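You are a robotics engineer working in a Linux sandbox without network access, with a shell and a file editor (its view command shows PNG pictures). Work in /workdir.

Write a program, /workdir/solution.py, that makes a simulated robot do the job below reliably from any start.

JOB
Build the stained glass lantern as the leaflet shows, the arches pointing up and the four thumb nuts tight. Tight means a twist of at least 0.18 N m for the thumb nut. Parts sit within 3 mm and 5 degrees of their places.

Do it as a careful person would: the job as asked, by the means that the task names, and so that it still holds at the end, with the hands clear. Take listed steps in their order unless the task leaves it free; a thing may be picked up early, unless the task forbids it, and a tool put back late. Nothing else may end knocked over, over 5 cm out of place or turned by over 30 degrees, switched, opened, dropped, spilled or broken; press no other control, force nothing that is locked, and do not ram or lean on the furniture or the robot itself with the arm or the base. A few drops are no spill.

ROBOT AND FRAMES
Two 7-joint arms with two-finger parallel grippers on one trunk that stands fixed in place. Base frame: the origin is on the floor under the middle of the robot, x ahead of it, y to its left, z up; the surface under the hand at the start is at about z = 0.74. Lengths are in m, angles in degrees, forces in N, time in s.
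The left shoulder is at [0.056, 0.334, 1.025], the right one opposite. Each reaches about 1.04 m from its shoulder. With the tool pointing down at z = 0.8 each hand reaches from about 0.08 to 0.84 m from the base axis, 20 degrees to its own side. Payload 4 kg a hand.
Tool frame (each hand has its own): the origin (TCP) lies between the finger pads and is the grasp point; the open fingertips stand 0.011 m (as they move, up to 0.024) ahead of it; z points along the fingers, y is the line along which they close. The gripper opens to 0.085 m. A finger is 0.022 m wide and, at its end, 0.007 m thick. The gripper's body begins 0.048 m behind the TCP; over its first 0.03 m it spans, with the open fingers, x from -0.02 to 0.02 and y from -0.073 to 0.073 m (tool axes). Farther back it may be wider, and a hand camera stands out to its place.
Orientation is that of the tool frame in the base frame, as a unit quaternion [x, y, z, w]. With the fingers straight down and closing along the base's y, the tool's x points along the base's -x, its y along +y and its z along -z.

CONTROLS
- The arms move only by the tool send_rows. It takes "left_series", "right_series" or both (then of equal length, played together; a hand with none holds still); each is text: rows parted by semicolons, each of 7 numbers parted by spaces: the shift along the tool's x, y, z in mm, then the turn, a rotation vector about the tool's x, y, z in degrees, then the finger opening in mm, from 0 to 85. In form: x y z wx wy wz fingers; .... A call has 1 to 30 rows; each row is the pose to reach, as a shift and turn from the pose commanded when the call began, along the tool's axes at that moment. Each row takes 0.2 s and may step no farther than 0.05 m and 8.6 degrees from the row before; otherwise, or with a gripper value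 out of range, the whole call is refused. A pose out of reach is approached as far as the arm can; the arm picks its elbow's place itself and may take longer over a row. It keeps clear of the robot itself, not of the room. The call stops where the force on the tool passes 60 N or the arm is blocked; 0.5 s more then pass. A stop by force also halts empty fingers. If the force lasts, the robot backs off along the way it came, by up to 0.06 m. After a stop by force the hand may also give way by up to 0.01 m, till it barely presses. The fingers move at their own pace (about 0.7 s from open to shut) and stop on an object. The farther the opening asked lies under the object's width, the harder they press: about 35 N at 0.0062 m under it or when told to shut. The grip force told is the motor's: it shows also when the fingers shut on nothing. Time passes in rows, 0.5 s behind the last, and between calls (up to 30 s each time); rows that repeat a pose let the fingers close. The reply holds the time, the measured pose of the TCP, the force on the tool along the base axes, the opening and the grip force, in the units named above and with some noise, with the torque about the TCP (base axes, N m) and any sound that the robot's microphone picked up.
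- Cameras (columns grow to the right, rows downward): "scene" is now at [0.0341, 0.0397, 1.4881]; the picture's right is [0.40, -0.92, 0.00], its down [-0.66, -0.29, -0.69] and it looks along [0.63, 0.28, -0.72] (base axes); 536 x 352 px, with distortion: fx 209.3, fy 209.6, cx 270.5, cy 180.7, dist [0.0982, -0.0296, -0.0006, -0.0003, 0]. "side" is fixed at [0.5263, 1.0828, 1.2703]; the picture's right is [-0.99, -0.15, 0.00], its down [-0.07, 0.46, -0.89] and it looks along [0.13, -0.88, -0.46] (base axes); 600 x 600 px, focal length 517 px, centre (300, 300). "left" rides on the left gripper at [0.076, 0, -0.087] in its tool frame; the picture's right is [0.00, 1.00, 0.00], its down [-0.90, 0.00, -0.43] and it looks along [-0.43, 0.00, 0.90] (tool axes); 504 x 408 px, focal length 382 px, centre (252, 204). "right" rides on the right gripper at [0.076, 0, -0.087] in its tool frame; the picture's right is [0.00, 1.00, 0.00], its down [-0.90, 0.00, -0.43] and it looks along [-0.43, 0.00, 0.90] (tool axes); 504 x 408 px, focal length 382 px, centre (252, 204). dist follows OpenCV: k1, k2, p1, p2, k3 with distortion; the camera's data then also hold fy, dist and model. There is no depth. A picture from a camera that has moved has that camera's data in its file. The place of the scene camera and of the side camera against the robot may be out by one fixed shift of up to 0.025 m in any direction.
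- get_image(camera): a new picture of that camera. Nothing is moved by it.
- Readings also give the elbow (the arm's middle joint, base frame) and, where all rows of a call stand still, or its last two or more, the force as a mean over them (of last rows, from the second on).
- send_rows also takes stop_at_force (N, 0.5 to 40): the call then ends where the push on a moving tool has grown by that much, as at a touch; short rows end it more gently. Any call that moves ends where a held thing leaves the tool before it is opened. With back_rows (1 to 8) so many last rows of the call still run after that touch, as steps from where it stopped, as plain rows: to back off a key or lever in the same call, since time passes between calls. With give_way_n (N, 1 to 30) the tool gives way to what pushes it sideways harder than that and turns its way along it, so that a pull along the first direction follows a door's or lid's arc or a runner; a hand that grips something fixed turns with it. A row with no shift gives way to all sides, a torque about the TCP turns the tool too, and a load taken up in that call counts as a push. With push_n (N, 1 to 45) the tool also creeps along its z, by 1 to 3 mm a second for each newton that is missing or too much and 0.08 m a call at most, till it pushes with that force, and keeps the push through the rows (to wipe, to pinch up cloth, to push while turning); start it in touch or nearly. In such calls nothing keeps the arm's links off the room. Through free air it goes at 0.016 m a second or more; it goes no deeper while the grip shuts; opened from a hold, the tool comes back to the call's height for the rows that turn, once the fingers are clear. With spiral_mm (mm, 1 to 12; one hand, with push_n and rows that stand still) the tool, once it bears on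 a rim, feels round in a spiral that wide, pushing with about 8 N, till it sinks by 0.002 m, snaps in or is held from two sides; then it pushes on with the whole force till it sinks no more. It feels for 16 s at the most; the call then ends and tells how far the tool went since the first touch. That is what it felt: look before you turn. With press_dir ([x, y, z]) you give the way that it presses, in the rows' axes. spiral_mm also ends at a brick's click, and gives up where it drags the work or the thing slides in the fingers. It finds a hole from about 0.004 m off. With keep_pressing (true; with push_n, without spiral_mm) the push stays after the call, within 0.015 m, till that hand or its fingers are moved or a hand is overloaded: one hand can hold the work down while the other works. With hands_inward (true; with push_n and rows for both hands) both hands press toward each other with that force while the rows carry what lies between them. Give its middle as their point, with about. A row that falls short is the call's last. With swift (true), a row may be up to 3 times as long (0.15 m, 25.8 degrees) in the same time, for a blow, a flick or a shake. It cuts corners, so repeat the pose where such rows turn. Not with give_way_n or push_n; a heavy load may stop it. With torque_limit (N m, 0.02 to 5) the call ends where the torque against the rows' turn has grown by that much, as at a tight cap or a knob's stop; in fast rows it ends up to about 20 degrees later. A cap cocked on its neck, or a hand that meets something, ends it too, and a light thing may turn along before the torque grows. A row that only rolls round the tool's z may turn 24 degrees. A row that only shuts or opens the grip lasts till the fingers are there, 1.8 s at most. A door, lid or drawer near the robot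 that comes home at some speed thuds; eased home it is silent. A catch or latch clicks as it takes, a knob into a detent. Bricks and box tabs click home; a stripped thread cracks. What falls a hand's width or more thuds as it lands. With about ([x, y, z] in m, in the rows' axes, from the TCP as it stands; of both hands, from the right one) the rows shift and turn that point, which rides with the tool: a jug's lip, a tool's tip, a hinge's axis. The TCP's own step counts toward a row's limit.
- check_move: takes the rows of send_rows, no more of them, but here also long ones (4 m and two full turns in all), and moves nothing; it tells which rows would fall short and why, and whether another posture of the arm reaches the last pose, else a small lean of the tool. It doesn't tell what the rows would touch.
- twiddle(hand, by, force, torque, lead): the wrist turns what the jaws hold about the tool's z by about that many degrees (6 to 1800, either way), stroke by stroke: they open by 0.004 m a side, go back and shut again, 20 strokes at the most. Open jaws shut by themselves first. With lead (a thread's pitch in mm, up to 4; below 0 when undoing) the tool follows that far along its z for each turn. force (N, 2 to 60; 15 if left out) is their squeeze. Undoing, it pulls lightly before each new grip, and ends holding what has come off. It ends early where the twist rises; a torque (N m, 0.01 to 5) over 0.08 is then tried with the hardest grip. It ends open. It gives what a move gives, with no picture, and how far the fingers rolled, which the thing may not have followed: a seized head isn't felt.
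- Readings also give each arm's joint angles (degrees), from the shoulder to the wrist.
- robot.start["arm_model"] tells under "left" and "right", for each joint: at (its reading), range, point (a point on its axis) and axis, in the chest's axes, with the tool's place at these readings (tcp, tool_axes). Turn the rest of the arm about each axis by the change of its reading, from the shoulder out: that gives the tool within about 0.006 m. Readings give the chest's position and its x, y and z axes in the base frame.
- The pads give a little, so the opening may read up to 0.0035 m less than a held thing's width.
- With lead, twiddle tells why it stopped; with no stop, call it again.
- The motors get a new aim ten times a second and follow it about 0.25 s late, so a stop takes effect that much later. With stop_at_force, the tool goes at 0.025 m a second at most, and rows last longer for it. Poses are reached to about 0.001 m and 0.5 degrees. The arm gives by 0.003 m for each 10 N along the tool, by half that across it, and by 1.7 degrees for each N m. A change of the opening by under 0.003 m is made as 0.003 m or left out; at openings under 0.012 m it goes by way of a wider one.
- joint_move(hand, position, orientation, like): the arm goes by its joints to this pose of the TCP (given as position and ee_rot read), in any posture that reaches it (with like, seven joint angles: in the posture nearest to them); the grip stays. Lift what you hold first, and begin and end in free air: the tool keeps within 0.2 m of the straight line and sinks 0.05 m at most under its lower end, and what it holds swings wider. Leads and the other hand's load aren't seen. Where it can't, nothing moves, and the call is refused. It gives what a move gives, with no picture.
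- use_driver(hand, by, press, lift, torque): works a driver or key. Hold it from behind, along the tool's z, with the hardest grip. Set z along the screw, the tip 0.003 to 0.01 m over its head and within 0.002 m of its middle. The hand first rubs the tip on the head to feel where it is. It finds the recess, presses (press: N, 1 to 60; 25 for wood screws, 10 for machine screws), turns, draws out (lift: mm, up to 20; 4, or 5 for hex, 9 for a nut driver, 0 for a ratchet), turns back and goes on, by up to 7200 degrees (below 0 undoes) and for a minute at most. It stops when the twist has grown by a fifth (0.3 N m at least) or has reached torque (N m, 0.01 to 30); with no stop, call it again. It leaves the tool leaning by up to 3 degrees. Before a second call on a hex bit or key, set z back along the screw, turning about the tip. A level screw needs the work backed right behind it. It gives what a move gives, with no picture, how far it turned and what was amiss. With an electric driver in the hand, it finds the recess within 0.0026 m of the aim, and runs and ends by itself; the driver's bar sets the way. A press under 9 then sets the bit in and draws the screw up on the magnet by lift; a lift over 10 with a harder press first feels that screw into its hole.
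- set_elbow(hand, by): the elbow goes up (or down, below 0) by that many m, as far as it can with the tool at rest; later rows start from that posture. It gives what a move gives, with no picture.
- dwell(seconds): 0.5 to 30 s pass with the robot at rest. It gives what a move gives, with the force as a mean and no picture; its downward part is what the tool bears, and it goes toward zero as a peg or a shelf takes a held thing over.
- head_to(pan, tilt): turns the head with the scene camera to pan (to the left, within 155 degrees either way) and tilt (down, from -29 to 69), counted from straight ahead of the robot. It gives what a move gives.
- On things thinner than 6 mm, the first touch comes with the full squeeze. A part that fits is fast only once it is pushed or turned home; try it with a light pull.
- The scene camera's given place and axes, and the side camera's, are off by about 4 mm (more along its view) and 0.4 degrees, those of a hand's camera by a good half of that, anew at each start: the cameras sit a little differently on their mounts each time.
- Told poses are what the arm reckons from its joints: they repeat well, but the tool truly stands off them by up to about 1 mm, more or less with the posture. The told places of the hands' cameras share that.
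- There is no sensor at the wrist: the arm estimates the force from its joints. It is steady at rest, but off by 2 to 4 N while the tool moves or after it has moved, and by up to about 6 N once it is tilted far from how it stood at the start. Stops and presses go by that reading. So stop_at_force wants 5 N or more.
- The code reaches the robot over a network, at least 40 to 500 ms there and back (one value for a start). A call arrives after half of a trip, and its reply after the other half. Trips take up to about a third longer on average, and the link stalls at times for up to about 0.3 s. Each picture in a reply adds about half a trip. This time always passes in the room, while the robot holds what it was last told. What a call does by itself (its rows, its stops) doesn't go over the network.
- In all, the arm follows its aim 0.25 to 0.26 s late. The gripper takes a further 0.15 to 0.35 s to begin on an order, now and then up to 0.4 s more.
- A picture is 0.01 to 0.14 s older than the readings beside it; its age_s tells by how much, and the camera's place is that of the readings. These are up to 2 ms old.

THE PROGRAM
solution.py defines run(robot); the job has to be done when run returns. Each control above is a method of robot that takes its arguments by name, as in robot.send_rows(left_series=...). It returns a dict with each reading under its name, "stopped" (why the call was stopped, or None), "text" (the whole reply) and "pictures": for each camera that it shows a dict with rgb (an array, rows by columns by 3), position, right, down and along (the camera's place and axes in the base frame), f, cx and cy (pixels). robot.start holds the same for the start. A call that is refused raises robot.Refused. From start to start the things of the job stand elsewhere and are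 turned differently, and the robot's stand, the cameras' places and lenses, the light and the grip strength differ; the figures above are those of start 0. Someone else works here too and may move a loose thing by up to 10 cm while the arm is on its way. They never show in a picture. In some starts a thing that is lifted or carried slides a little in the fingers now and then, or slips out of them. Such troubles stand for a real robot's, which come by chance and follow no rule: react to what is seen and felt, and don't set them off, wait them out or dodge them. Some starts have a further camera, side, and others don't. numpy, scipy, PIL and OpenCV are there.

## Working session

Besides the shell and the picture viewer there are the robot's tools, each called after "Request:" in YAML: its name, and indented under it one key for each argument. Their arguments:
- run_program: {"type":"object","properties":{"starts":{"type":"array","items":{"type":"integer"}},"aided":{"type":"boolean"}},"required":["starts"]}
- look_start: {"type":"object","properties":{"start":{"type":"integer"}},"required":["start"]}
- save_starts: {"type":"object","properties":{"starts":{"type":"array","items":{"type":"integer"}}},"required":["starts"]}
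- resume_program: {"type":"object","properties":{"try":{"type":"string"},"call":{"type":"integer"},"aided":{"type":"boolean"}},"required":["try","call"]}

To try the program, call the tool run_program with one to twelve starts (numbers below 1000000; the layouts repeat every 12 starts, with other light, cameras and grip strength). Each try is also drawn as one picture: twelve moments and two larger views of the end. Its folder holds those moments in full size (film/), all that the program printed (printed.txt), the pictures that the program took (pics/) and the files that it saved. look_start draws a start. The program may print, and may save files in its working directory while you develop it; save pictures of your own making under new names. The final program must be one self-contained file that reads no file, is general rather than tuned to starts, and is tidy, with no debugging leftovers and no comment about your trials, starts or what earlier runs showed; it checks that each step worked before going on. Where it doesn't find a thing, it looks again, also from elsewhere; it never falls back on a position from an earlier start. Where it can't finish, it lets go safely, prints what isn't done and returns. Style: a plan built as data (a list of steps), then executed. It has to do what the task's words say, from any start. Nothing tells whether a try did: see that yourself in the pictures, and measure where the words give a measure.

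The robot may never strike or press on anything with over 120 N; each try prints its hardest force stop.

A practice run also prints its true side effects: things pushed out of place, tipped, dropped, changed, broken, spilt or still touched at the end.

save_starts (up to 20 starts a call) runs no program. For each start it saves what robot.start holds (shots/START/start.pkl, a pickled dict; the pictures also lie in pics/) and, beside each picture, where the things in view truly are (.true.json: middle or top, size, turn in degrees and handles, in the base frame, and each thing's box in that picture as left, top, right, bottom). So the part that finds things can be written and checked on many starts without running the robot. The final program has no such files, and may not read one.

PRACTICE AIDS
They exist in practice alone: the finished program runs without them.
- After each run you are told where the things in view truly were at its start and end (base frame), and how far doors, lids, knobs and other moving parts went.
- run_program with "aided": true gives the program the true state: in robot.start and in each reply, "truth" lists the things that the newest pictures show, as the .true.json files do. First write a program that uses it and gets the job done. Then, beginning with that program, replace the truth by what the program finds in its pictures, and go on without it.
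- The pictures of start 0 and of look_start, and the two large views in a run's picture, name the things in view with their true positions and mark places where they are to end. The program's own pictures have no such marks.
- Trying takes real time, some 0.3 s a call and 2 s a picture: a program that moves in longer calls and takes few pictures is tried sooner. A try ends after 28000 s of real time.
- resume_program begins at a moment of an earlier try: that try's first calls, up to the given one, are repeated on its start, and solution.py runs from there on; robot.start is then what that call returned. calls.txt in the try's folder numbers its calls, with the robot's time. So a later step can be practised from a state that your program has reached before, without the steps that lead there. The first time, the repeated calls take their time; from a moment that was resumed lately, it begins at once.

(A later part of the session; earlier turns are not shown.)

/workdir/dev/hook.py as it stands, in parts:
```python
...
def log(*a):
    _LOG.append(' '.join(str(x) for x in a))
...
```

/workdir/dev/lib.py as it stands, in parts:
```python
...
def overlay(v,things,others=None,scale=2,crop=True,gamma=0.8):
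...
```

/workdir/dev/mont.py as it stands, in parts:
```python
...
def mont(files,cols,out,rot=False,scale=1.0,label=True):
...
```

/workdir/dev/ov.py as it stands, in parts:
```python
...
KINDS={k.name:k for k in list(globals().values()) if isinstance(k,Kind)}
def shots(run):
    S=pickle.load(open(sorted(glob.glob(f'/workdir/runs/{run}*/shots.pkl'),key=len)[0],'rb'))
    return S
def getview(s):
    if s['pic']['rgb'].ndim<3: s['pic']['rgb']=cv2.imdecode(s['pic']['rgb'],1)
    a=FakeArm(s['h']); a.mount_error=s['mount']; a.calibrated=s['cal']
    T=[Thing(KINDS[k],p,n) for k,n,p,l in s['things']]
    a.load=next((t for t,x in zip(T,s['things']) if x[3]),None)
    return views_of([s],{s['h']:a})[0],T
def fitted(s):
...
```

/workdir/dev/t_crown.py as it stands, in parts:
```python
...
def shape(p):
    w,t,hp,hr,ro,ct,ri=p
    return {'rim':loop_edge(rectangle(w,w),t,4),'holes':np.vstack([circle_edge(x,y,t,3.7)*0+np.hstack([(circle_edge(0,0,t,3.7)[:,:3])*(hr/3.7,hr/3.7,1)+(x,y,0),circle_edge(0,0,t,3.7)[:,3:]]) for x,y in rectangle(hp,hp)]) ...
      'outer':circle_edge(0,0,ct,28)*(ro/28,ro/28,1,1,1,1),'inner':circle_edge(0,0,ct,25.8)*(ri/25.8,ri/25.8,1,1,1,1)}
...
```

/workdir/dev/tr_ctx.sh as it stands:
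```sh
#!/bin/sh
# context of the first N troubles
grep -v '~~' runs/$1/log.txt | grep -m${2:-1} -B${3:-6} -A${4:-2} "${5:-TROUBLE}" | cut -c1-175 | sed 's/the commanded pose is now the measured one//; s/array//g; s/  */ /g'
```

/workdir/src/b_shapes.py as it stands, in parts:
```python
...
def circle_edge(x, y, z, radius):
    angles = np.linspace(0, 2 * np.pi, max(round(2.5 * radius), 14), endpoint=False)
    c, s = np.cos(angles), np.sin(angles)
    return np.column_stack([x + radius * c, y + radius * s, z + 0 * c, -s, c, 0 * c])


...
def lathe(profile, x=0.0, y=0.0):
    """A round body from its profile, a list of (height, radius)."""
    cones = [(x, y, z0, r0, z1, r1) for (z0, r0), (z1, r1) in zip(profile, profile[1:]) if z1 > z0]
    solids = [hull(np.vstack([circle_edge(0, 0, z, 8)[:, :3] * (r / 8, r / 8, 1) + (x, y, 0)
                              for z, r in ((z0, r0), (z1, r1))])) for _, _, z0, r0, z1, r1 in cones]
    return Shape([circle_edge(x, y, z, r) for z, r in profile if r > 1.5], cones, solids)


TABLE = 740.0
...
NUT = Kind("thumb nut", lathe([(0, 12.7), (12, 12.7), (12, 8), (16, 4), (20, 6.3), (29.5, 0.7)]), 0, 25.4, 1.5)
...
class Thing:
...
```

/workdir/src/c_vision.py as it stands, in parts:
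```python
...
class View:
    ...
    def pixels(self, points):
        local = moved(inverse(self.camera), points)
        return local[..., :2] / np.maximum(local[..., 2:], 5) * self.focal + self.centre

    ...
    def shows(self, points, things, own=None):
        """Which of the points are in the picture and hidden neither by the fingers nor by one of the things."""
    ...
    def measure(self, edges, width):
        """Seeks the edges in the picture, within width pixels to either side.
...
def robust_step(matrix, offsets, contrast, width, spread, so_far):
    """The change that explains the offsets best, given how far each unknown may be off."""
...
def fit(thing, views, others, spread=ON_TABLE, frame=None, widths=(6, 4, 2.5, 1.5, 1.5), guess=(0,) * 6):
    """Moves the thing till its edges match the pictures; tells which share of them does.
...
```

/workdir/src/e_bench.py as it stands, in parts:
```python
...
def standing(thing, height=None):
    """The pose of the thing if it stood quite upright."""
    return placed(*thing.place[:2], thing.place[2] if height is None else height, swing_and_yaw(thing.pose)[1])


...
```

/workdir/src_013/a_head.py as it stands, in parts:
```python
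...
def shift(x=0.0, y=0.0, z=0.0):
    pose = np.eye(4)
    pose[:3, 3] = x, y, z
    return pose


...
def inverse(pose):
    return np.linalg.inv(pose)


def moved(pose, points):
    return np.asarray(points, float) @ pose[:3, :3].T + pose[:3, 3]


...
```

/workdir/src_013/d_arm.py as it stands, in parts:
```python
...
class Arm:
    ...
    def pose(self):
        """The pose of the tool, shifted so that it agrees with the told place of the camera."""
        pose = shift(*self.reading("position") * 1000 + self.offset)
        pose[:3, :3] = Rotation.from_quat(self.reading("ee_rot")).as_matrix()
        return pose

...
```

View /workdir/v/m.png

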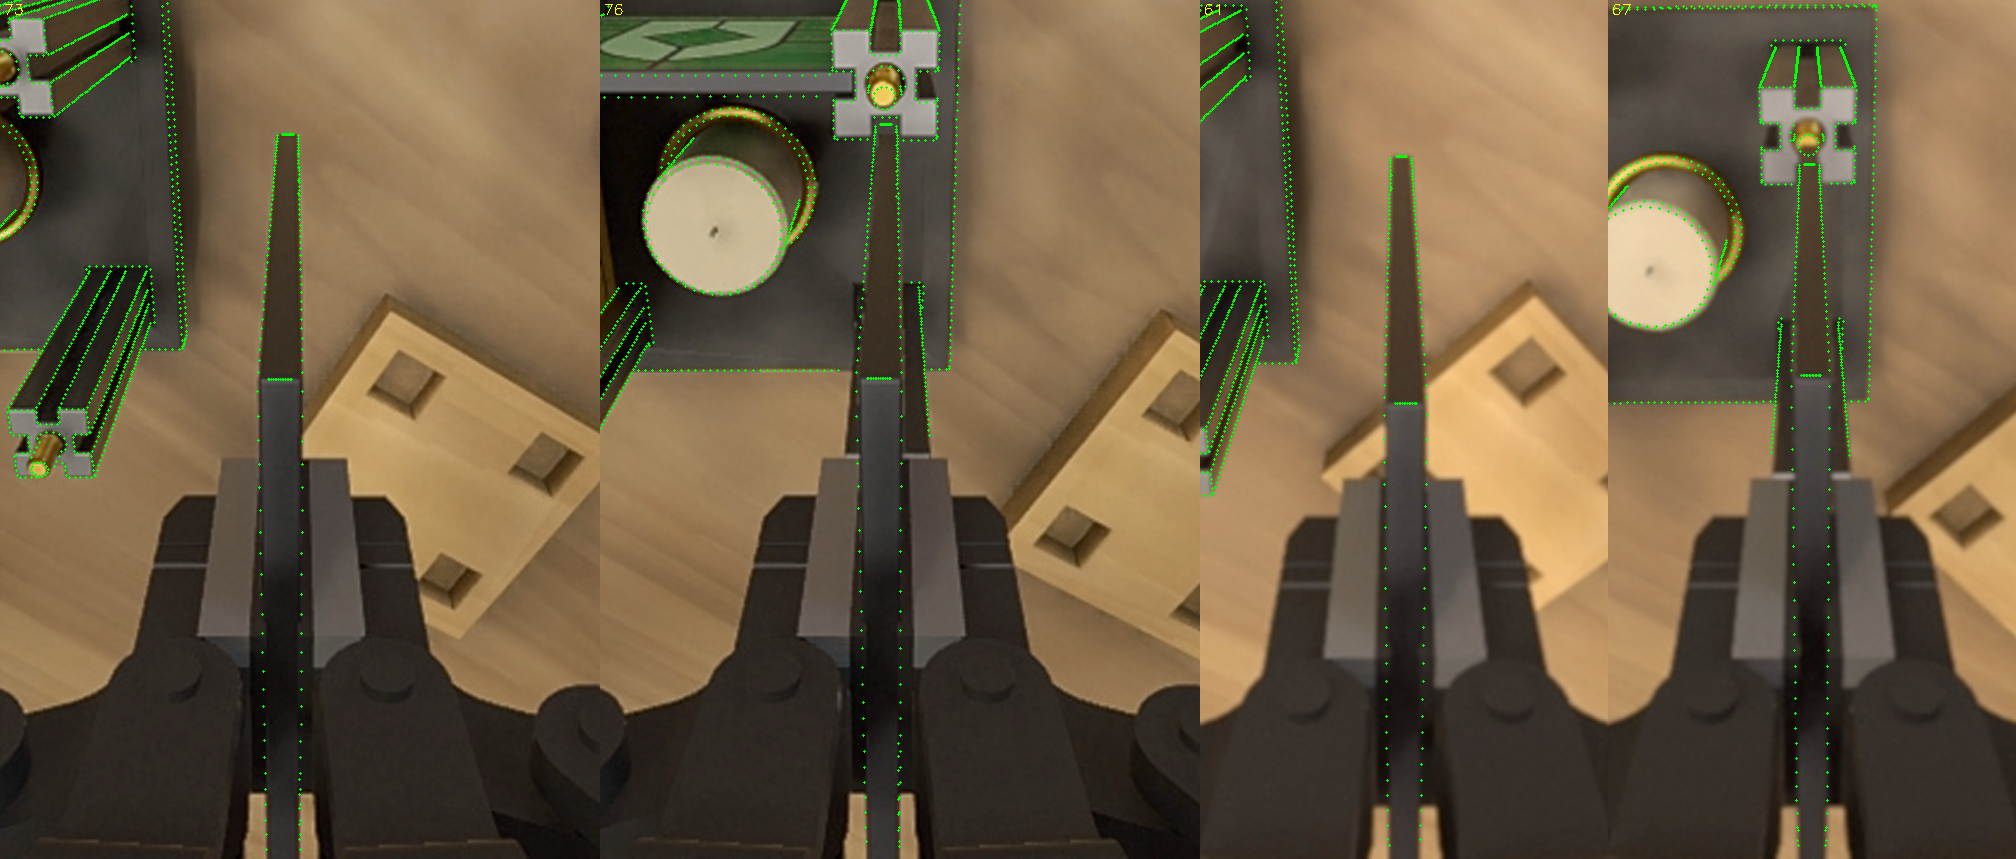

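```bash
cd /workdir && cat > dev/slides.py <<'E'
import re,glob,sys
for f in sorted(glob.glob(f'/workdir/runs/{sys.argv[1]}*/log.txt')):
    L=open(f).read().split('\n'); out=[]
    for i,l in enumerate(L):
        if l.startswith('   take') and i+2<len(L):
            g=re.match(r'   fit v(\d+) (\D+) (\d\.\d+) n (\d+) d \[(.*?)\]',L[i+1]); b=re.match(r'   best v(\d+) (\D+) (\d\.\d+) d \[(.*?)\]',L[i+2])
            if g:
                s=f"{g[2][:3]}{g[3][1:]}"
                if b and float(b[3])>float(g[3])+0.1: s+=f"[v{b[1]} {b[3]} {[round(float(x)) for x in b[4].split()]}]"
                out.append(s)
            elif 'left the tool' in L[i+1]: out.append('DROP')
    print(f.split('/')[-2][-2:],' '.join(out))
E
python3 dev/slides.py 014; for n in 54 57; do echo == $n; dev/tr_ctx.sh 014_start$n 1 12 0 'nut does not' | awk '/nut.*n [0-9]* d \[ *-?0\. +-?0\. +-?0\. /{print substr($0,1,28); next} {print}' ; done; for n in 49 55; do echo == $n; dev/tr_ctx.sh 014_start$n 1 3 4 '\(roof\|candle\) is not where'; done; dev/tr_ctx.sh 014_start53 1 6 0 'rack has'
```

```text
48 can.77 can.70 pos.86 pos.85 pos.86 pos.90 gre.91 yel.91 red.88 blu.88 DROP cro.54[v103 0.74 [0, 0, 0, 0, 0, 2]] thu.84 thu.82 thu.69[v121 0.82 [-1, 0, 1, 0, 1, 0]] thu.86 thu.69[v130 0.81 [-1, 0, 2, 0, 0, 0]] thu.88
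49 can.53[v22 0.74 [2, 0, -2, -2, -6, -1]] can.58 pos.89 pos.88 pos.86 pos.89 gre.86 yel.86 red.87 blu.86 cro.77 thu.73 thu.67 thu.70 thu.80 thu.64 thu.80 roo.59
50 can.78 can.77 pos.70[v32 0.87 [-1, -1, 5, 0, 0, 0]] pos.85 pos.55[v49 0.87 [1, -1, 22, 0, 0, 1]] pos.91 DROP
51 can.56[v22 0.78 [-2, 0, 6, 1, 14, -1]] can.47 pos.85 pos.85 pos.68[v48 0.85 [0, 0, 4, 0, 1, 0]] pos.87 gre.86 DROP
52 can.61 pos.79 DROP
53 DROP
54 can.68[v24 0.79 [2, 0, 1, -4, 2, -2]] can.66 pos.88 pos.86 pos.83 pos.88 gre.89 yel.60[v66 0.83 [-1, 0, 19, 0, 1, 0]] red.89 blu.80 DROP cro.85 thu.86 thu.82 thu.86 thu.86 thu.88 roo.15[v162 0.79 [-1, 1, -1, -2, 12, 1]]
55 
56 can.61 pos.80 pos.85 pos.85 pos.82 gre.91 yel.92 red.91 blu.91 cro.73 thu.90 thu.76 thu.71 thu.89 thu.76
57 can.67 pos.86 pos.86 pos.81 pos.86 gre.88 yel.89 red.87 blu.88 cro.62 thu.84 thu.82 thu.83 thu.76 thu.78 roo.64
58 can.67 pos.86 pos.88 pos.87 pos.86 gre.87 yel.89 red.87 blu.90 DROP cro.74 thu.79 thu.83 thu.88 thu.84 thu.77 roo.76
59 can.62 pos.87 pos.87 pos.87 pos.83 gre.81 yel.76 red.80 blu.77 cro.81 thu.77 thu.82 thu.83 thu.85 thu.94 thu.80 roo.12[v123 0.65 [-3, -1, 0, -1, 24, -1]]
== 54
 take ('right', 'tilt 0 roll -0 spare 9 gap 25.3', ([1.4, 1.2, 1.2]), ([ 17.3, 77.7, 16.7, 19.9, -16.2, 83.3, 3.3]))
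 fit v112 thumb nut 0.82 n 90 d [ 1.15 1.01 2.7 -0.06 0.35 0. ] at [588.06 124.08 895.6 0.06 -0.16 23.84]
 best v112 thumb nut 0.84 d [ 0.63 1.02 3.39 -0.14 0.57 0.03]
 fit v112 base 0.63 n 758 d [ 0.59 -1.61 0.05 0. 0. -0.07] at [628.17 72.3 740.27 0. 0. 173.72]
 fit v113 thumb nut 0.83 n 9
 fit v113 base 0.67 n 680 d [ 0.03 -0.21 0.41 0. 0. 0.06] at [628.2 72.08 740.41 0. 0. 173.78]
 fit v114 thumb nut 0.81 n 9
 fit v114 base 0.72 n 667 d [0.12 0.3 0.51 0. 0. 0.04] at [628.32 72.38 740.51 0. 0. 173.82]
 fit v115 thumb nut 0.82 n 9
 fit v115 base 0.72 n 668 d [ 0.03 -0.27 0.5 0. 0. -0.03] at [628.35 72.11 740.5 0. 0. 173.79]
 align (([ 0.24, -0.38, -0.2 , -0.02, -0.17, 0.05]), 'spare 10', ([ 1.6, -0.1, 0.1]))
 lower ('11.0 went 3.10', 'F', ([-0.2, -0.2, -0.2]), 'stopped in row 5 (right hand): the force on the tool changed by as much as was asked; the ')
!! TROUBLE in mount : the thumb nut does not go in | call 360
== 57
 fit v97 thumb nut 0.89 n 89 d [ 1.6 1.66 -0.51 -0. 0. -0. ] at [ 486.88 -219.67 739.49 -0. 0. -0. ]
 fit v98 thumb nut 0.87 n 99 d [-0.08 -0.42 -0.88 0. 0. -0. ] at [ 486.8 -220.09 739.12 0. 0. -0. ]
 take ('right', 'tilt 0 roll -0 spare 288 gap 25.2', ([0.5, 0.6, 2. ]), ([ 16.3, 41. , 2.6, 107.3, -3. , 31.8, 3.3]))
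 fit v99 thumb nut 0.84 n 98 d [ 0.97 0.14 2.76 -0. 0.52 -0. ] at [549.04 103.42 894.7 0.53 -0.4 31.16]
 best v99 thumb nut 0.81 d [ 0.24 0.19 3.76 0.12 0.73 -0.03]
 fit v99 base 0.69 n 759 d [ 0.37 -0.61 -0.46 -0. -0. 0.02] at [596.16 57.62 739.12 -0. 0. -88.95]
 fit v100 thumb nut 0.79 n 9
 fit v100 base 0.66 n 709 d [ 0.1 -0.02 -1.1 -0. 0. 0.03] at [596.26 57.6 738.9 -0. 0. -88.92]
 fit v101 thumb nut 0.85 n 9
 fit v101 base 0.67 n 691 d [-0.17 0.26 -1.28 -0. 0. -0.02] at [596.1 57.86 738.72 -0. 0. -88.94]
 align (([0.17, 0.11, 0.22, 0.03, 0.13, 0.08]), 'spare 47', ([ 1.2, -0.3, 0.7]))
 lower ('11.0 went 3.90', 'F', ([ 1.1, -0.1, 1.1]), 'stopped in row 10 (right hand): the force on the tool changed by as much as was asked; the')
!! TROUBLE in mount : the thumb nut does not go in | call 303
== 49
* mount roof | call 427 t 823.1
 fit v134 roof 0.65 n 213 d [-1.21 1.64 0.53 -0. 0. 0. ] at [ 601.02 -237.95 740.53 -0. 0. 0. ]
 fit v135 roof 0.46 n 192 d [0.11 0.13 0.82 0. 0. 0. ] at [ 601.13 -237.83 740.82 -0. 0. 0. ]
!! TROUBLE in take : the roof is not where it was | call 432
* recover | call 432 t 838.2
* find_again roof | call 434 t 841.7
 seek ('roof', np.True_, ([ 599.97, -238.36, 740. , 0. , -0. , -0. ]))
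* mount roof | call 440 t 855.8
== 55
* carry_to candle | call 48 t 111.1
 fit v22 candle 0.62 n 150 d [-0.34 3.31 -0.91 -0. 0. -0. ] at [771.22 -30.48 739.09 -0. 0. -0. ]
 fit v23 candle 0.36 n 152 d [ 0.44 -0.15 -2.15 -0. 0. -0. ] at [771.67 -30.63 737.85 -0. 0. -0. ]
!! TROUBLE in take : the candle is not where it was | call 53
* recover | call 53 t 127.6
* find_again candle | call 55 t 131.6
 seek ('candle', np.True_, ([778.56, -28.97, 740. , 0. , 0. , -0. ]))
* mount candle | call 61 t 147.8
```

```bash
cd /workdir && grep -v '~~' runs/014_start53/log.txt | grep -m3 'rack' | cut -c1-150;  grep -v '~~' runs/014_start53/log.txt | grep -m8 'fit.*rack' | cut -c1-150 | tail -4; python3 - <<'E'
exec(open('/workdir/dev/ov.py').read().split("if __name__")[0])
ims=[]
for run,i in (('014_start49',135),('014_start55',23),('014_start57',99),('014_start54',112),('014_start59',123),('014_start51',22)):
    S=shots(run); v,T,out=fitted(S[i]); t=out[0]
    if 0: pass
    im=overlay(v,[t],T,1,True); k=560/max(im.shape[:2]); ims.append(overlay(v,[t],T,min(k*1.15,6),True))
mont(ims,3,'/workdir/v/m.png')
E
```

```text
   seek ('pane rack', np.True_, array([691.53, 323.61, 740.  ,  -0.  ,  -0.  ,  83.6 ]))
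   fit v23 pane rack 0.94 n 851 d [ 0.5  -1.68  0.13 -0.    0.   -0.41] at [692.03 321.93 740.13  -0.     0.    83.19]
   fit v23 pane rack 0.49 n 851 d [ 0.49 -0.88  0.84  0.    0.   -0.43] at [692.52 321.04 740.84   0.     0.    82.77]
   fit v29 pane rack 0.93 n 840 d [-0.35  0.87 -0.47 -0.    0.    0.57] at [692.33 321.81 740.22   0.     0.    83.18]
   fit v29 pane rack 0.49 n 841 d [ 0.24 -0.96 -0.02  0.   -0.   -0.36] at [692.57 320.85 740.67   0.     0.    82.82]
   fit v32 pane rack 0.95 n 841 d [-0.48  0.67 -0.73 -0.    0.    0.4 ] at [692.09 321.52 739.94   0.     0.    83.21]
   fit v32 pane rack 0.52 n 840 d [ 0.95 -0.93  0.52  0.   -0.   -0.16] at [693.05 320.59 741.19   0.     0.    83.05]
```

View /workdir/v/m.png

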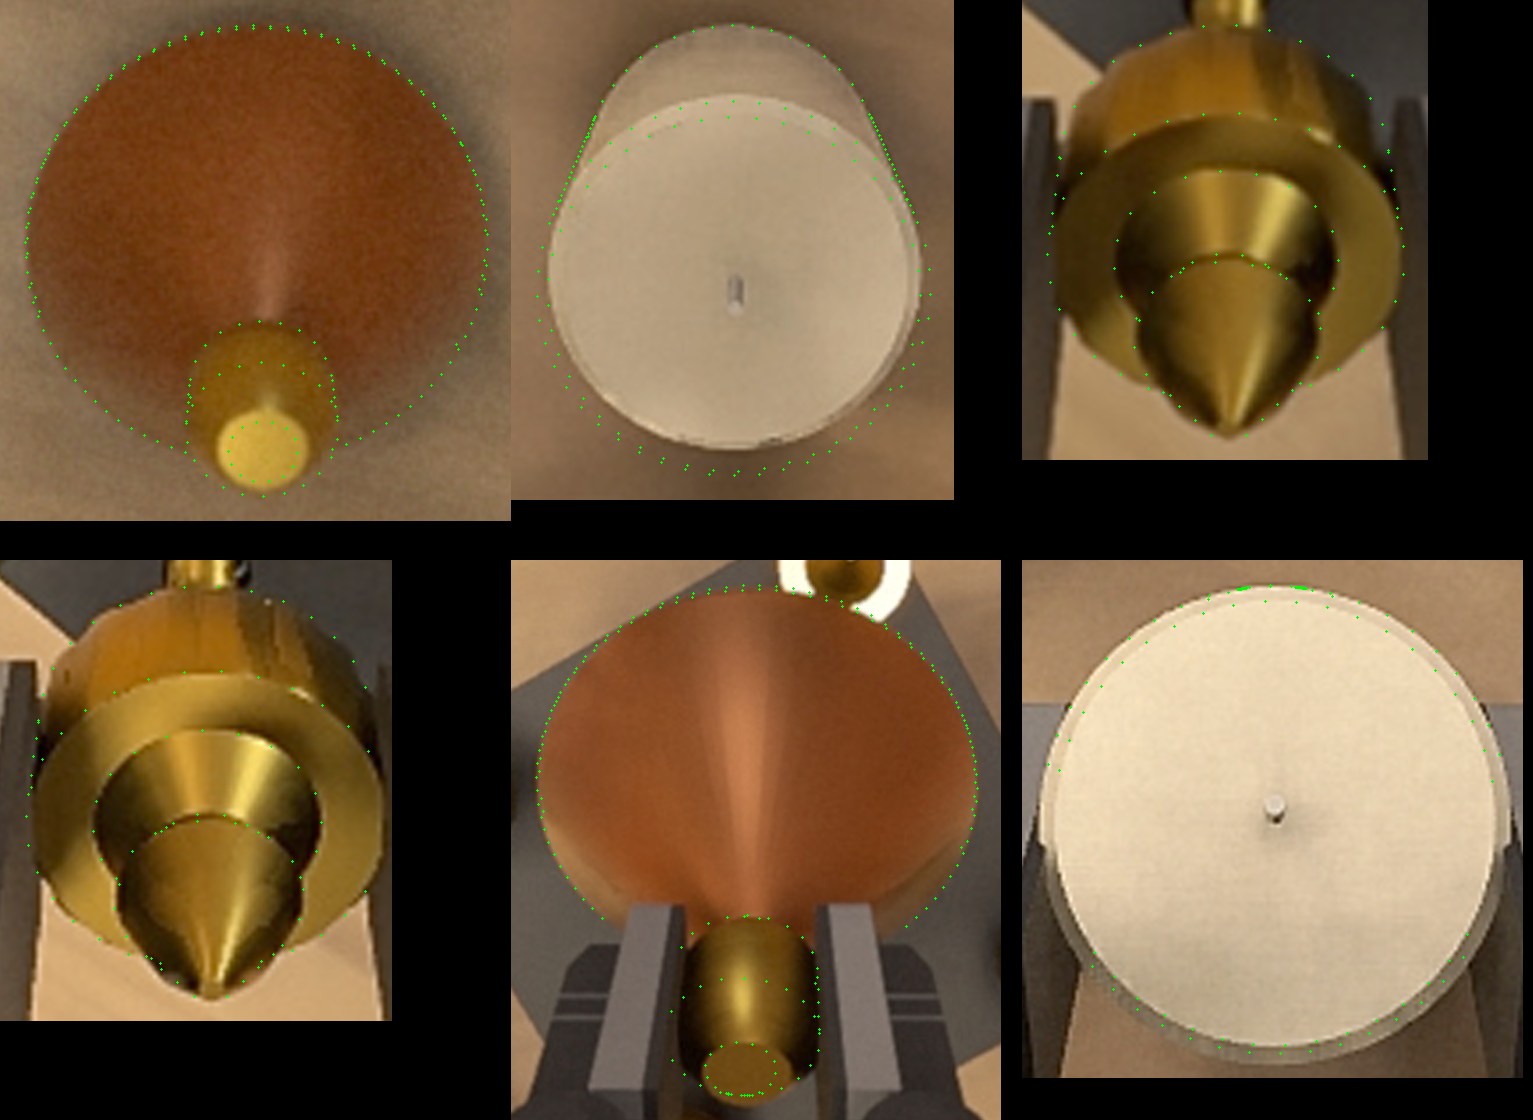

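```bash
cd /workdir && grep -h calib runs/014*/log.txt | cut -c1-100; grep -v '~~' runs/014_start53/log.txt | sed -n '/study_base/,/face_front/p' | cut -c1-150 | tail -12; cat > dev/t_lathe.py <<'E'
exec(open('/workdir/dev/ov.py').read().split("if __name__")[0])
import re
MODELS={'candle':([(0,19),(46,19),(46.5,17.8)],[0]),'roof':([(10,36),(55,9),(71,5.5)],[]),'thumb nut':([(0,12.6),(12,12.6),(12,8),(20,6.3)],[0])}
data={k:[] for k in MODELS}
for f in sorted(glob.glob('runs/01[34]*/log.txt')):
    L=open(f).read().split('\n'); S=None
    for i,l in enumerate(L):
        if l.startswith('   take'):
            g=[re.match(r'   fit v(\d+) (\D+) (\d\.\d+)',x) for x in L[i-2:i]]
            if all(g) and g[0][2]==g[1][2] and g[0][2] in MODELS:
                S=S or shots(f.split('/')[1]); ii=[int(x[1]) for x in g]
                if S[ii[0]]['cal']:
                    V=[fitted(S[j]) for j in ii]; data[g[0][2]].append((standing(V[1][2][0],TABLE),[v[0] for v in V]))
    del S
for name,(prof,fixed) in MODELS.items():
    D=data[name][:24]; p=np.array(prof,float); n=p.size; own=np.zeros((len(D),3))
    spread=np.r_[np.full(n,3.),np.tile([3,3,0.5],len(D))]
    for k in fixed: spread[2*k]=1e-4
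    for width in (9,6,4,3,2,1.5,1.5):
        A=[];b=[];c=[]
        for d,(P,V) in enumerate(D):
            for v in V:
                t=Thing(replace(KINDS[name],shape=lathe([tuple(x) for x in p])) if name!='roof' else replace(KINDS[name],shape=lathe([tuple(p[0]),(48,4.5),(52,4.5),tuple(p[1]),(66,9),tuple(p[2])])),shift(*own[d])@P)
                for k,(z,r) in enumerate(p):
                    e=circle_edge(0,0,z,r); rad=e[:,:3]*(1,1,0)/r; e[:,:3]+=t.place
                    ok=v.shows(e[:,:3],[t],t)
                    if ok.sum()<3: continue
                    o,cn,g=v.measure(e[ok],width); J=np.zeros((ok.sum(),len(spread)))
                    J[:,2*k]=g[:,2]; J[:,2*k+1]=(g*rad[ok]).sum(1); J[:,n+3*d:n+3*d+3]=g
                    A.append(J);b.append(o);c.append(cn)
        st=robust_step(np.vstack(A),np.hstack(b),np.hstack(c),width,spread,np.r_[np.zeros(n),own.ravel()]); p+=st[:n].reshape(-1,2); own+=st[n:].reshape(-1,3)
    print(name,len(D),p.round(2).tolist(),'z',own[:,2].mean().round(2),own[:,2].std().round(2))
E
python3 dev/t_lathe.py
```

```text
   calib [-0.51 -0.41 -0.05 -0.23  0.01  0.02] per view [0.14 0.12 0.23]
   calib [ 1.68  0.24  4.1  -0.04 -0.18 -0.15] per view [0.53 0.48 0.44]
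   calib [-2.56  1.32 -2.87 -0.07  0.16  0.11] per view [0.14 0.21 0.32]
   calib [ 1.2  -0.05 -2.14 -0.41  0.18  0.05] per view [0.19 0.07 0.12]
   calib [-0.92 -3.02  0.67 -0.17 -0.02  0.03] per view [0.17 0.21 0.07]
   calib [-1.47 -1.69 -2.76 -0.31  0.03  0.07] per view [0.07 0.06 0.16]
   calib [ 1.52 -1.51 -2.09 -0.05  0.07  0.32] per view [1.16 2.4  0.46]
   calib [-1.07 -0.87 -6.6  -0.36 -0.01  0.02] per view [0.44 0.32 0.51]
   calib [-1.23  0.01 -0.   -0.   -0.12 -0.14] per view [0.95 2.29 0.36]
   calib [-1.06 -1.79 -2.57 -0.08 -0.08  0.  ] per view [0.13 0.14 0.07]
   calib [-0.47 -2.04 -1.   -0.04 -0.13 -0.05] per view [0.14 0.09 0.11]
   calib [ 1.35 -1.62 -3.75  0.02  0.1   0.01] per view [0.15 0.16 0.07]
   calib [-0.47  0.36 -0.2  -0.18  0.01  0.02] per view [0.07 0.09 0.18]
   calib [-1.63 -2.2  -1.1  -0.05 -0.03 -0.12] per view [0.15 0.05 0.16]
   calib [ 0.73  1.79 -1.87 -0.06  0.21  0.07] per view [0.11 0.24 0.1 ]
   calib [ 1.23 -0.38 -1.87 -0.05 -0.14 -0.11] per view [0.16 0.17 0.16]
   calib [ 2.13 -1.78 -3.06 -0.18 -0.06 -0.11] per view [0.19 0.22 0.11]
   calib [-1.   -1.92 -0.3   0.03  0.06 -0.05] per view [0.18 0.2  0.14]
!! TROUBLE in study_base : the base is not where it was | call 35
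* recover | call 35 t 82.9
* find_again base | call 37 t 87.5
   seek ('base', np.True_, array([693.42, 177.73, 740.  ,   0.  ,   0.  ,   4.2 ]))
* study_base | call 43 t 101.7
   fit v18 base 0.91 n 996 d [-0.21 -2.27 -0.84 -0.   -0.    0.03] at [693.22 175.46 739.16  -0.    -0.     4.23]
   fit v19 base 0.88 n 931 d [-1.36  3.45 -0.63  0.   -0.   -0.09] at [691.85 178.91 739.37  -0.    -0.     4.14]
   fit v20 base 0.94 n 918 d [-4.01  0.52 -1.29  0.   -0.    0.11] at [687.84 179.43 738.71   0.    -0.     4.25]
   fit v21 base 0.90 n 989 d [-2.19 -4.1  -1.54  0.    0.   -0.09] at [685.66 175.33 738.46   0.    -0.     4.16]
   fit v22 base 0.93 n 938 d [ 2.49 -3.04 -1.17 -0.    0.    0.01] at [688.15 172.29 738.83   0.     0.     4.18]
   calib [ 1.52 -1.51 -2.09 -0.05  0.07  0.32] per view [1.16 2.4  0.46]
   face_front (np.True_, array([ 0.19,  0.02, -0.01,  0.  ]), array([689.5 , 174.54, 740.  ,   0.  ,   0.  ,   3.93]))
candle 24 [[0.0, 19.03], [47.78, 19.18], [47.78, 19.18]] z 0.04 0.18
roof 9 [[10.35, 36.07], [54.84, 9.26], [70.84, 5.12]] z 0.0 0.17
thumb nut 24 [[-0.0, 11.33], [11.8, 12.56], [11.8, 7.92], [11.8, 7.92]] z -0.0 0.07
```

```bash
cd /workdir && sed -i "s/^MODELS=.*/MODELS={'thumb nut':([(0,11.3),(11.8,12.6),(11.8,7.9),(20,6.3)],[0])}/; s/for width in (9,6,4,3,2,1.5,1.5)/for width in (3,2,2,1.5,1.5)/" dev/t_lathe.py && python3 dev/t_lathe.py; cat > dev/sub.py <<'E'
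def sub(f,a,b):
    f='/workdir/'+f; s=open(f).read(); assert s.count(a)==1,(f,s.count(a),a); open(f,'w').write(s.replace(a,b))
def between(f,a,b,new):
    f='/workdir/'+f; s=open(f).read(); i=s.index(a); j=s.index(b,i) if b else len(s); open(f,'w').write(s[:i]+new+s[j:])
E
python3 dev/ov.py 014_start48 $(grep 'fit v.* roof' runs/014_start48/log.txt | sed 's/.*fit v\([0-9]*\).*/\1/' | sed -n '3p;4p') -n -c 2 -s 1.4;  grep -A12 'mount roof' runs/014_start48/log.txt | head -14 | cut -c1-150;  grep -B7 'left the tool' runs/014_start51/log.txt | head -9 | cut -c1-200
```

```text
thumb nut 24 [[0.0, 9.44], [12.0, 12.54], [11.94, 7.89], [19.97, 6.19]] z -0.0 0.07
* mount roof | call 436 t 820.4
   fit v137 roof 0.74 n 209 d [-2.72  6.33  0.61  0.    0.    0.  ] at [429.11  -1.86 740.61   0.     0.     0.  ]
   fit v138 roof 0.63 n 193 d [ 0.46 -0.81  0.85  0.   -0.    0.  ] at [429.57  -2.66 740.85   0.    -0.     0.  ]
   take ('left', 'tilt 0 roll -3 spare 227 gap 17.6', array([ 1.4,  0. , -0.6]), array([ 35. ,  41.8, -10.7,  93.6,   9.9,  45.6,  -5. ]))
!! TROUBLE in mount : the roof is not between the fingers | call 445
* recover | call 445 t 841.1
* find_again roof | call 448 t 845.6
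   seek ('roof', False, array([646.92, 199.32, 740.  ,   0.  ,  -0.  ,  28.56]))
* survey | call 454 t 860.1
   seek ('roof', np.True_, array([925.35, 294.88, 740.  ,   0.  ,   0.  ,  28.56]))
* mount roof | call 472 t 873.2
   fit v154 roof 0.39 n 224 d [-1.27 -1.28 -0.02  0.    0.   -0.  ] at [924.08 293.59 739.98   0.     0.    28.56]
!! TROUBLE in take : the roof is not where it was | call 475
* recover | call 475 t 882.1
   inspect ('green pane', array([ 0.01,  0.43,  0.04, -0.34,  0.01, -0.78]))
* mount yellow pane | call 221 t 525.3
   fit v74 pane rack 0.90 n 870 d [-0.04  0.34 -0.21 -0.    0.   -0.24] at [677.72 315.2  740.21  -0.     0.    89.95]
   fit v74 yellow pane 0.88 n 202 d [ 0.29 -0.25 -0.02 -0.18 -0.15  0.1 ] at [652.01 314.97 746.4   -0.18  -0.15  90.05]
   fit v75 pane rack 0.83 n 823 d [ 0.13 -0.16 -0.1  -0.    0.   -0.02] at [677.85 315.03 740.31  -0.     0.    89.93]
   fit v75 yellow pane 0.92 n 184 d [ 0.    0.09  0.02  0.11  0.01 -0.02] at [652.14 314.91 746.42  -0.07  -0.14  90.01]
   take ('left', 'tilt 0 roll -88 spare 127 gap 4.1', array([1.9, 1.3, 1.1]), array([-19.5,  57.6, -46.7,  69.2,  40.8,  69.5,  63. ]))
   >> send_rows stopped in row 5 (left hand): the held thing left the tool; the commanded pose is now the measured one | t 549.2 call 230 [(array([661., 291., 966.]), 0.0), (array([ 400., -520., 1099.
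!! TROUBLE in mount : the left arm was stopped: stopped in row 5 (left hand): the held thing left the tool; the commanded pose is now the measured one | call 230
```

View /workdir/v/m.png

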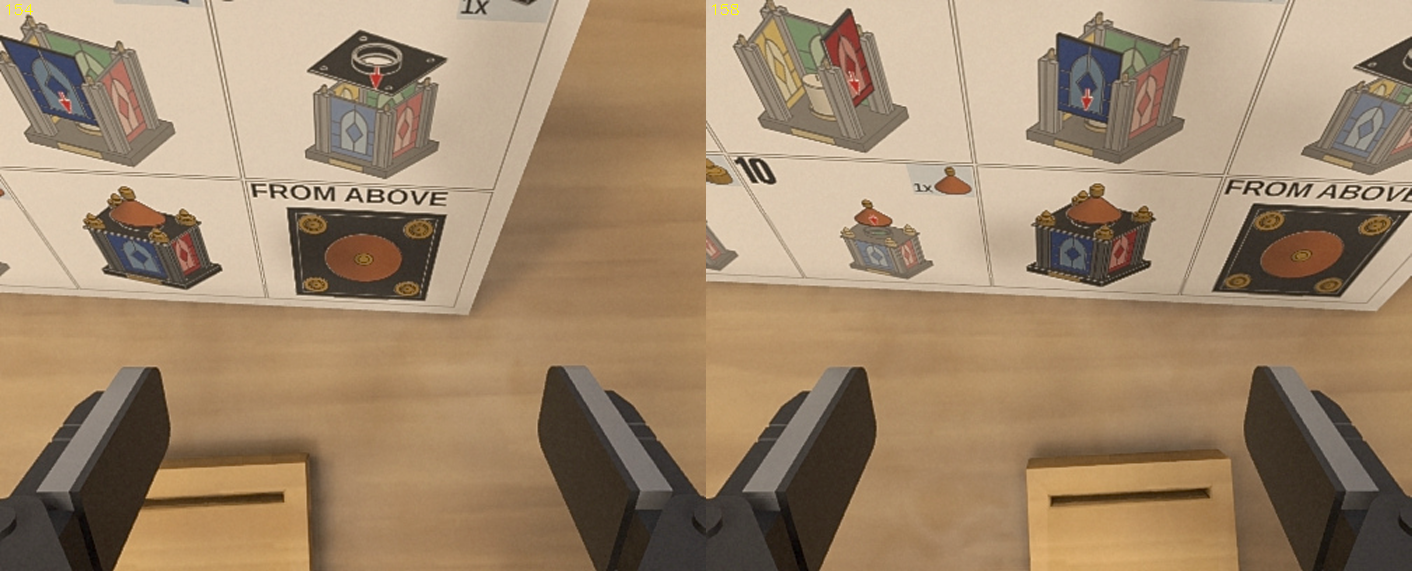

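```bash
cd /workdir && cat > dev/t_nut.py <<'E'
exec(open('/workdir/dev/ov.py').read().split("if __name__")[0])
import re
top=lathe([(12,12.55),(12,7.9),(16,4),(20,6.2),(29.5,0.7)]); ims=[]
for f in sorted(glob.glob('runs/014*/log.txt')):
    L=open(f).read().split('\n'); S=None; out=[]
    for i,l in enumerate(L):
        g=re.match(r'   fit v(\d+) thumb nut',L[min(i+1,len(L)-1)])
        if l.startswith('   take') and g:
            S=S or shots(f.split('/')[1]); v,T=getview(S[int(g[1])]); t=v.load; p0=t.pose; t.kind=replace(NUT,shape=top)
            s=fit(t,[v],T,(2,.6,6,.3,1,.3),v.tool,(8,5,3,2,1.5,1.5)); d=(inverse(v.tool)@t.pose@inverse(p0)@v.tool)[:3,3]
            e=circle_edge(0,0,0,12.55); e=np.hstack([moved(t.pose,e[:,:3]),e[:,3:]@t.pose[:3,:3].T]); loc=moved(inverse(v.tool),e[:,:3]); e=e[loc[:,0]>loc[:,0].mean()+8]
            o,c,r=v.measure(e,5); dz=o/(r@t.pose[:3,2])
            out.append('(%.1f %.1f|%.1f)'%(d[0],d[2],np.median(dz[c>.05])))
            if len(ims)<4 and len(out)==1:
                u=v.pixels(t.place).astype(int); ims.append(cv2.resize(v.rgb[u[1]-50:u[1]+80,u[0]-60:u[0]+60,::-1].astype(np.uint8),None,fx=4,fy=4,interpolation=cv2.INTER_CUBIC))
    if out: print(f[-10:-8],' '.join(out))
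mont(ims,4,'v/m.png')
E
python3 dev/t_nut.py
```

```text
48 (0.2 -0.1|-0.1) (0.3 0.2|-0.1) (-0.1 0.4|-0.1) (0.1 0.1|0.3) (-0.2 0.5|0.4) (0.3 -0.1|0.2)
49 (0.8 0.4|-0.1) (0.9 0.3|-0.1) (0.6 0.9|-0.5) (0.7 0.3|-0.3) (0.3 0.1|3.2) (0.5 0.5|-0.7)
54 (1.2 1.0|-0.5) (1.2 2.8|-0.2) (1.0 -0.5|0.2) (0.6 -0.8|0.2) (1.3 0.3|-0.3)
56 (0.7 0.2|-0.1) (0.2 0.7|-0.1) (0.4 0.4|-0.2) (0.6 -0.2|8.8) (0.7 0.4|-0.1)
57 (0.8 3.2|-0.4) (0.9 0.2|-0.1) (0.6 -0.1|-0.2) (0.2 -0.7|1.4) (0.7 0.7|-0.6)
58 (0.5 0.2|-0.0) (0.2 0.9|-0.6) (0.4 0.5|-0.1) (0.4 0.3|1.4) (0.5 0.6|-0.2)
59 (1.1 0.3|0.2) (0.5 0.6|-0.3) (0.5 0.7|-0.4) (1.0 0.4|-0.4) (-0.0 0.3|12.7) (0.9 0.5|-0.3)
```

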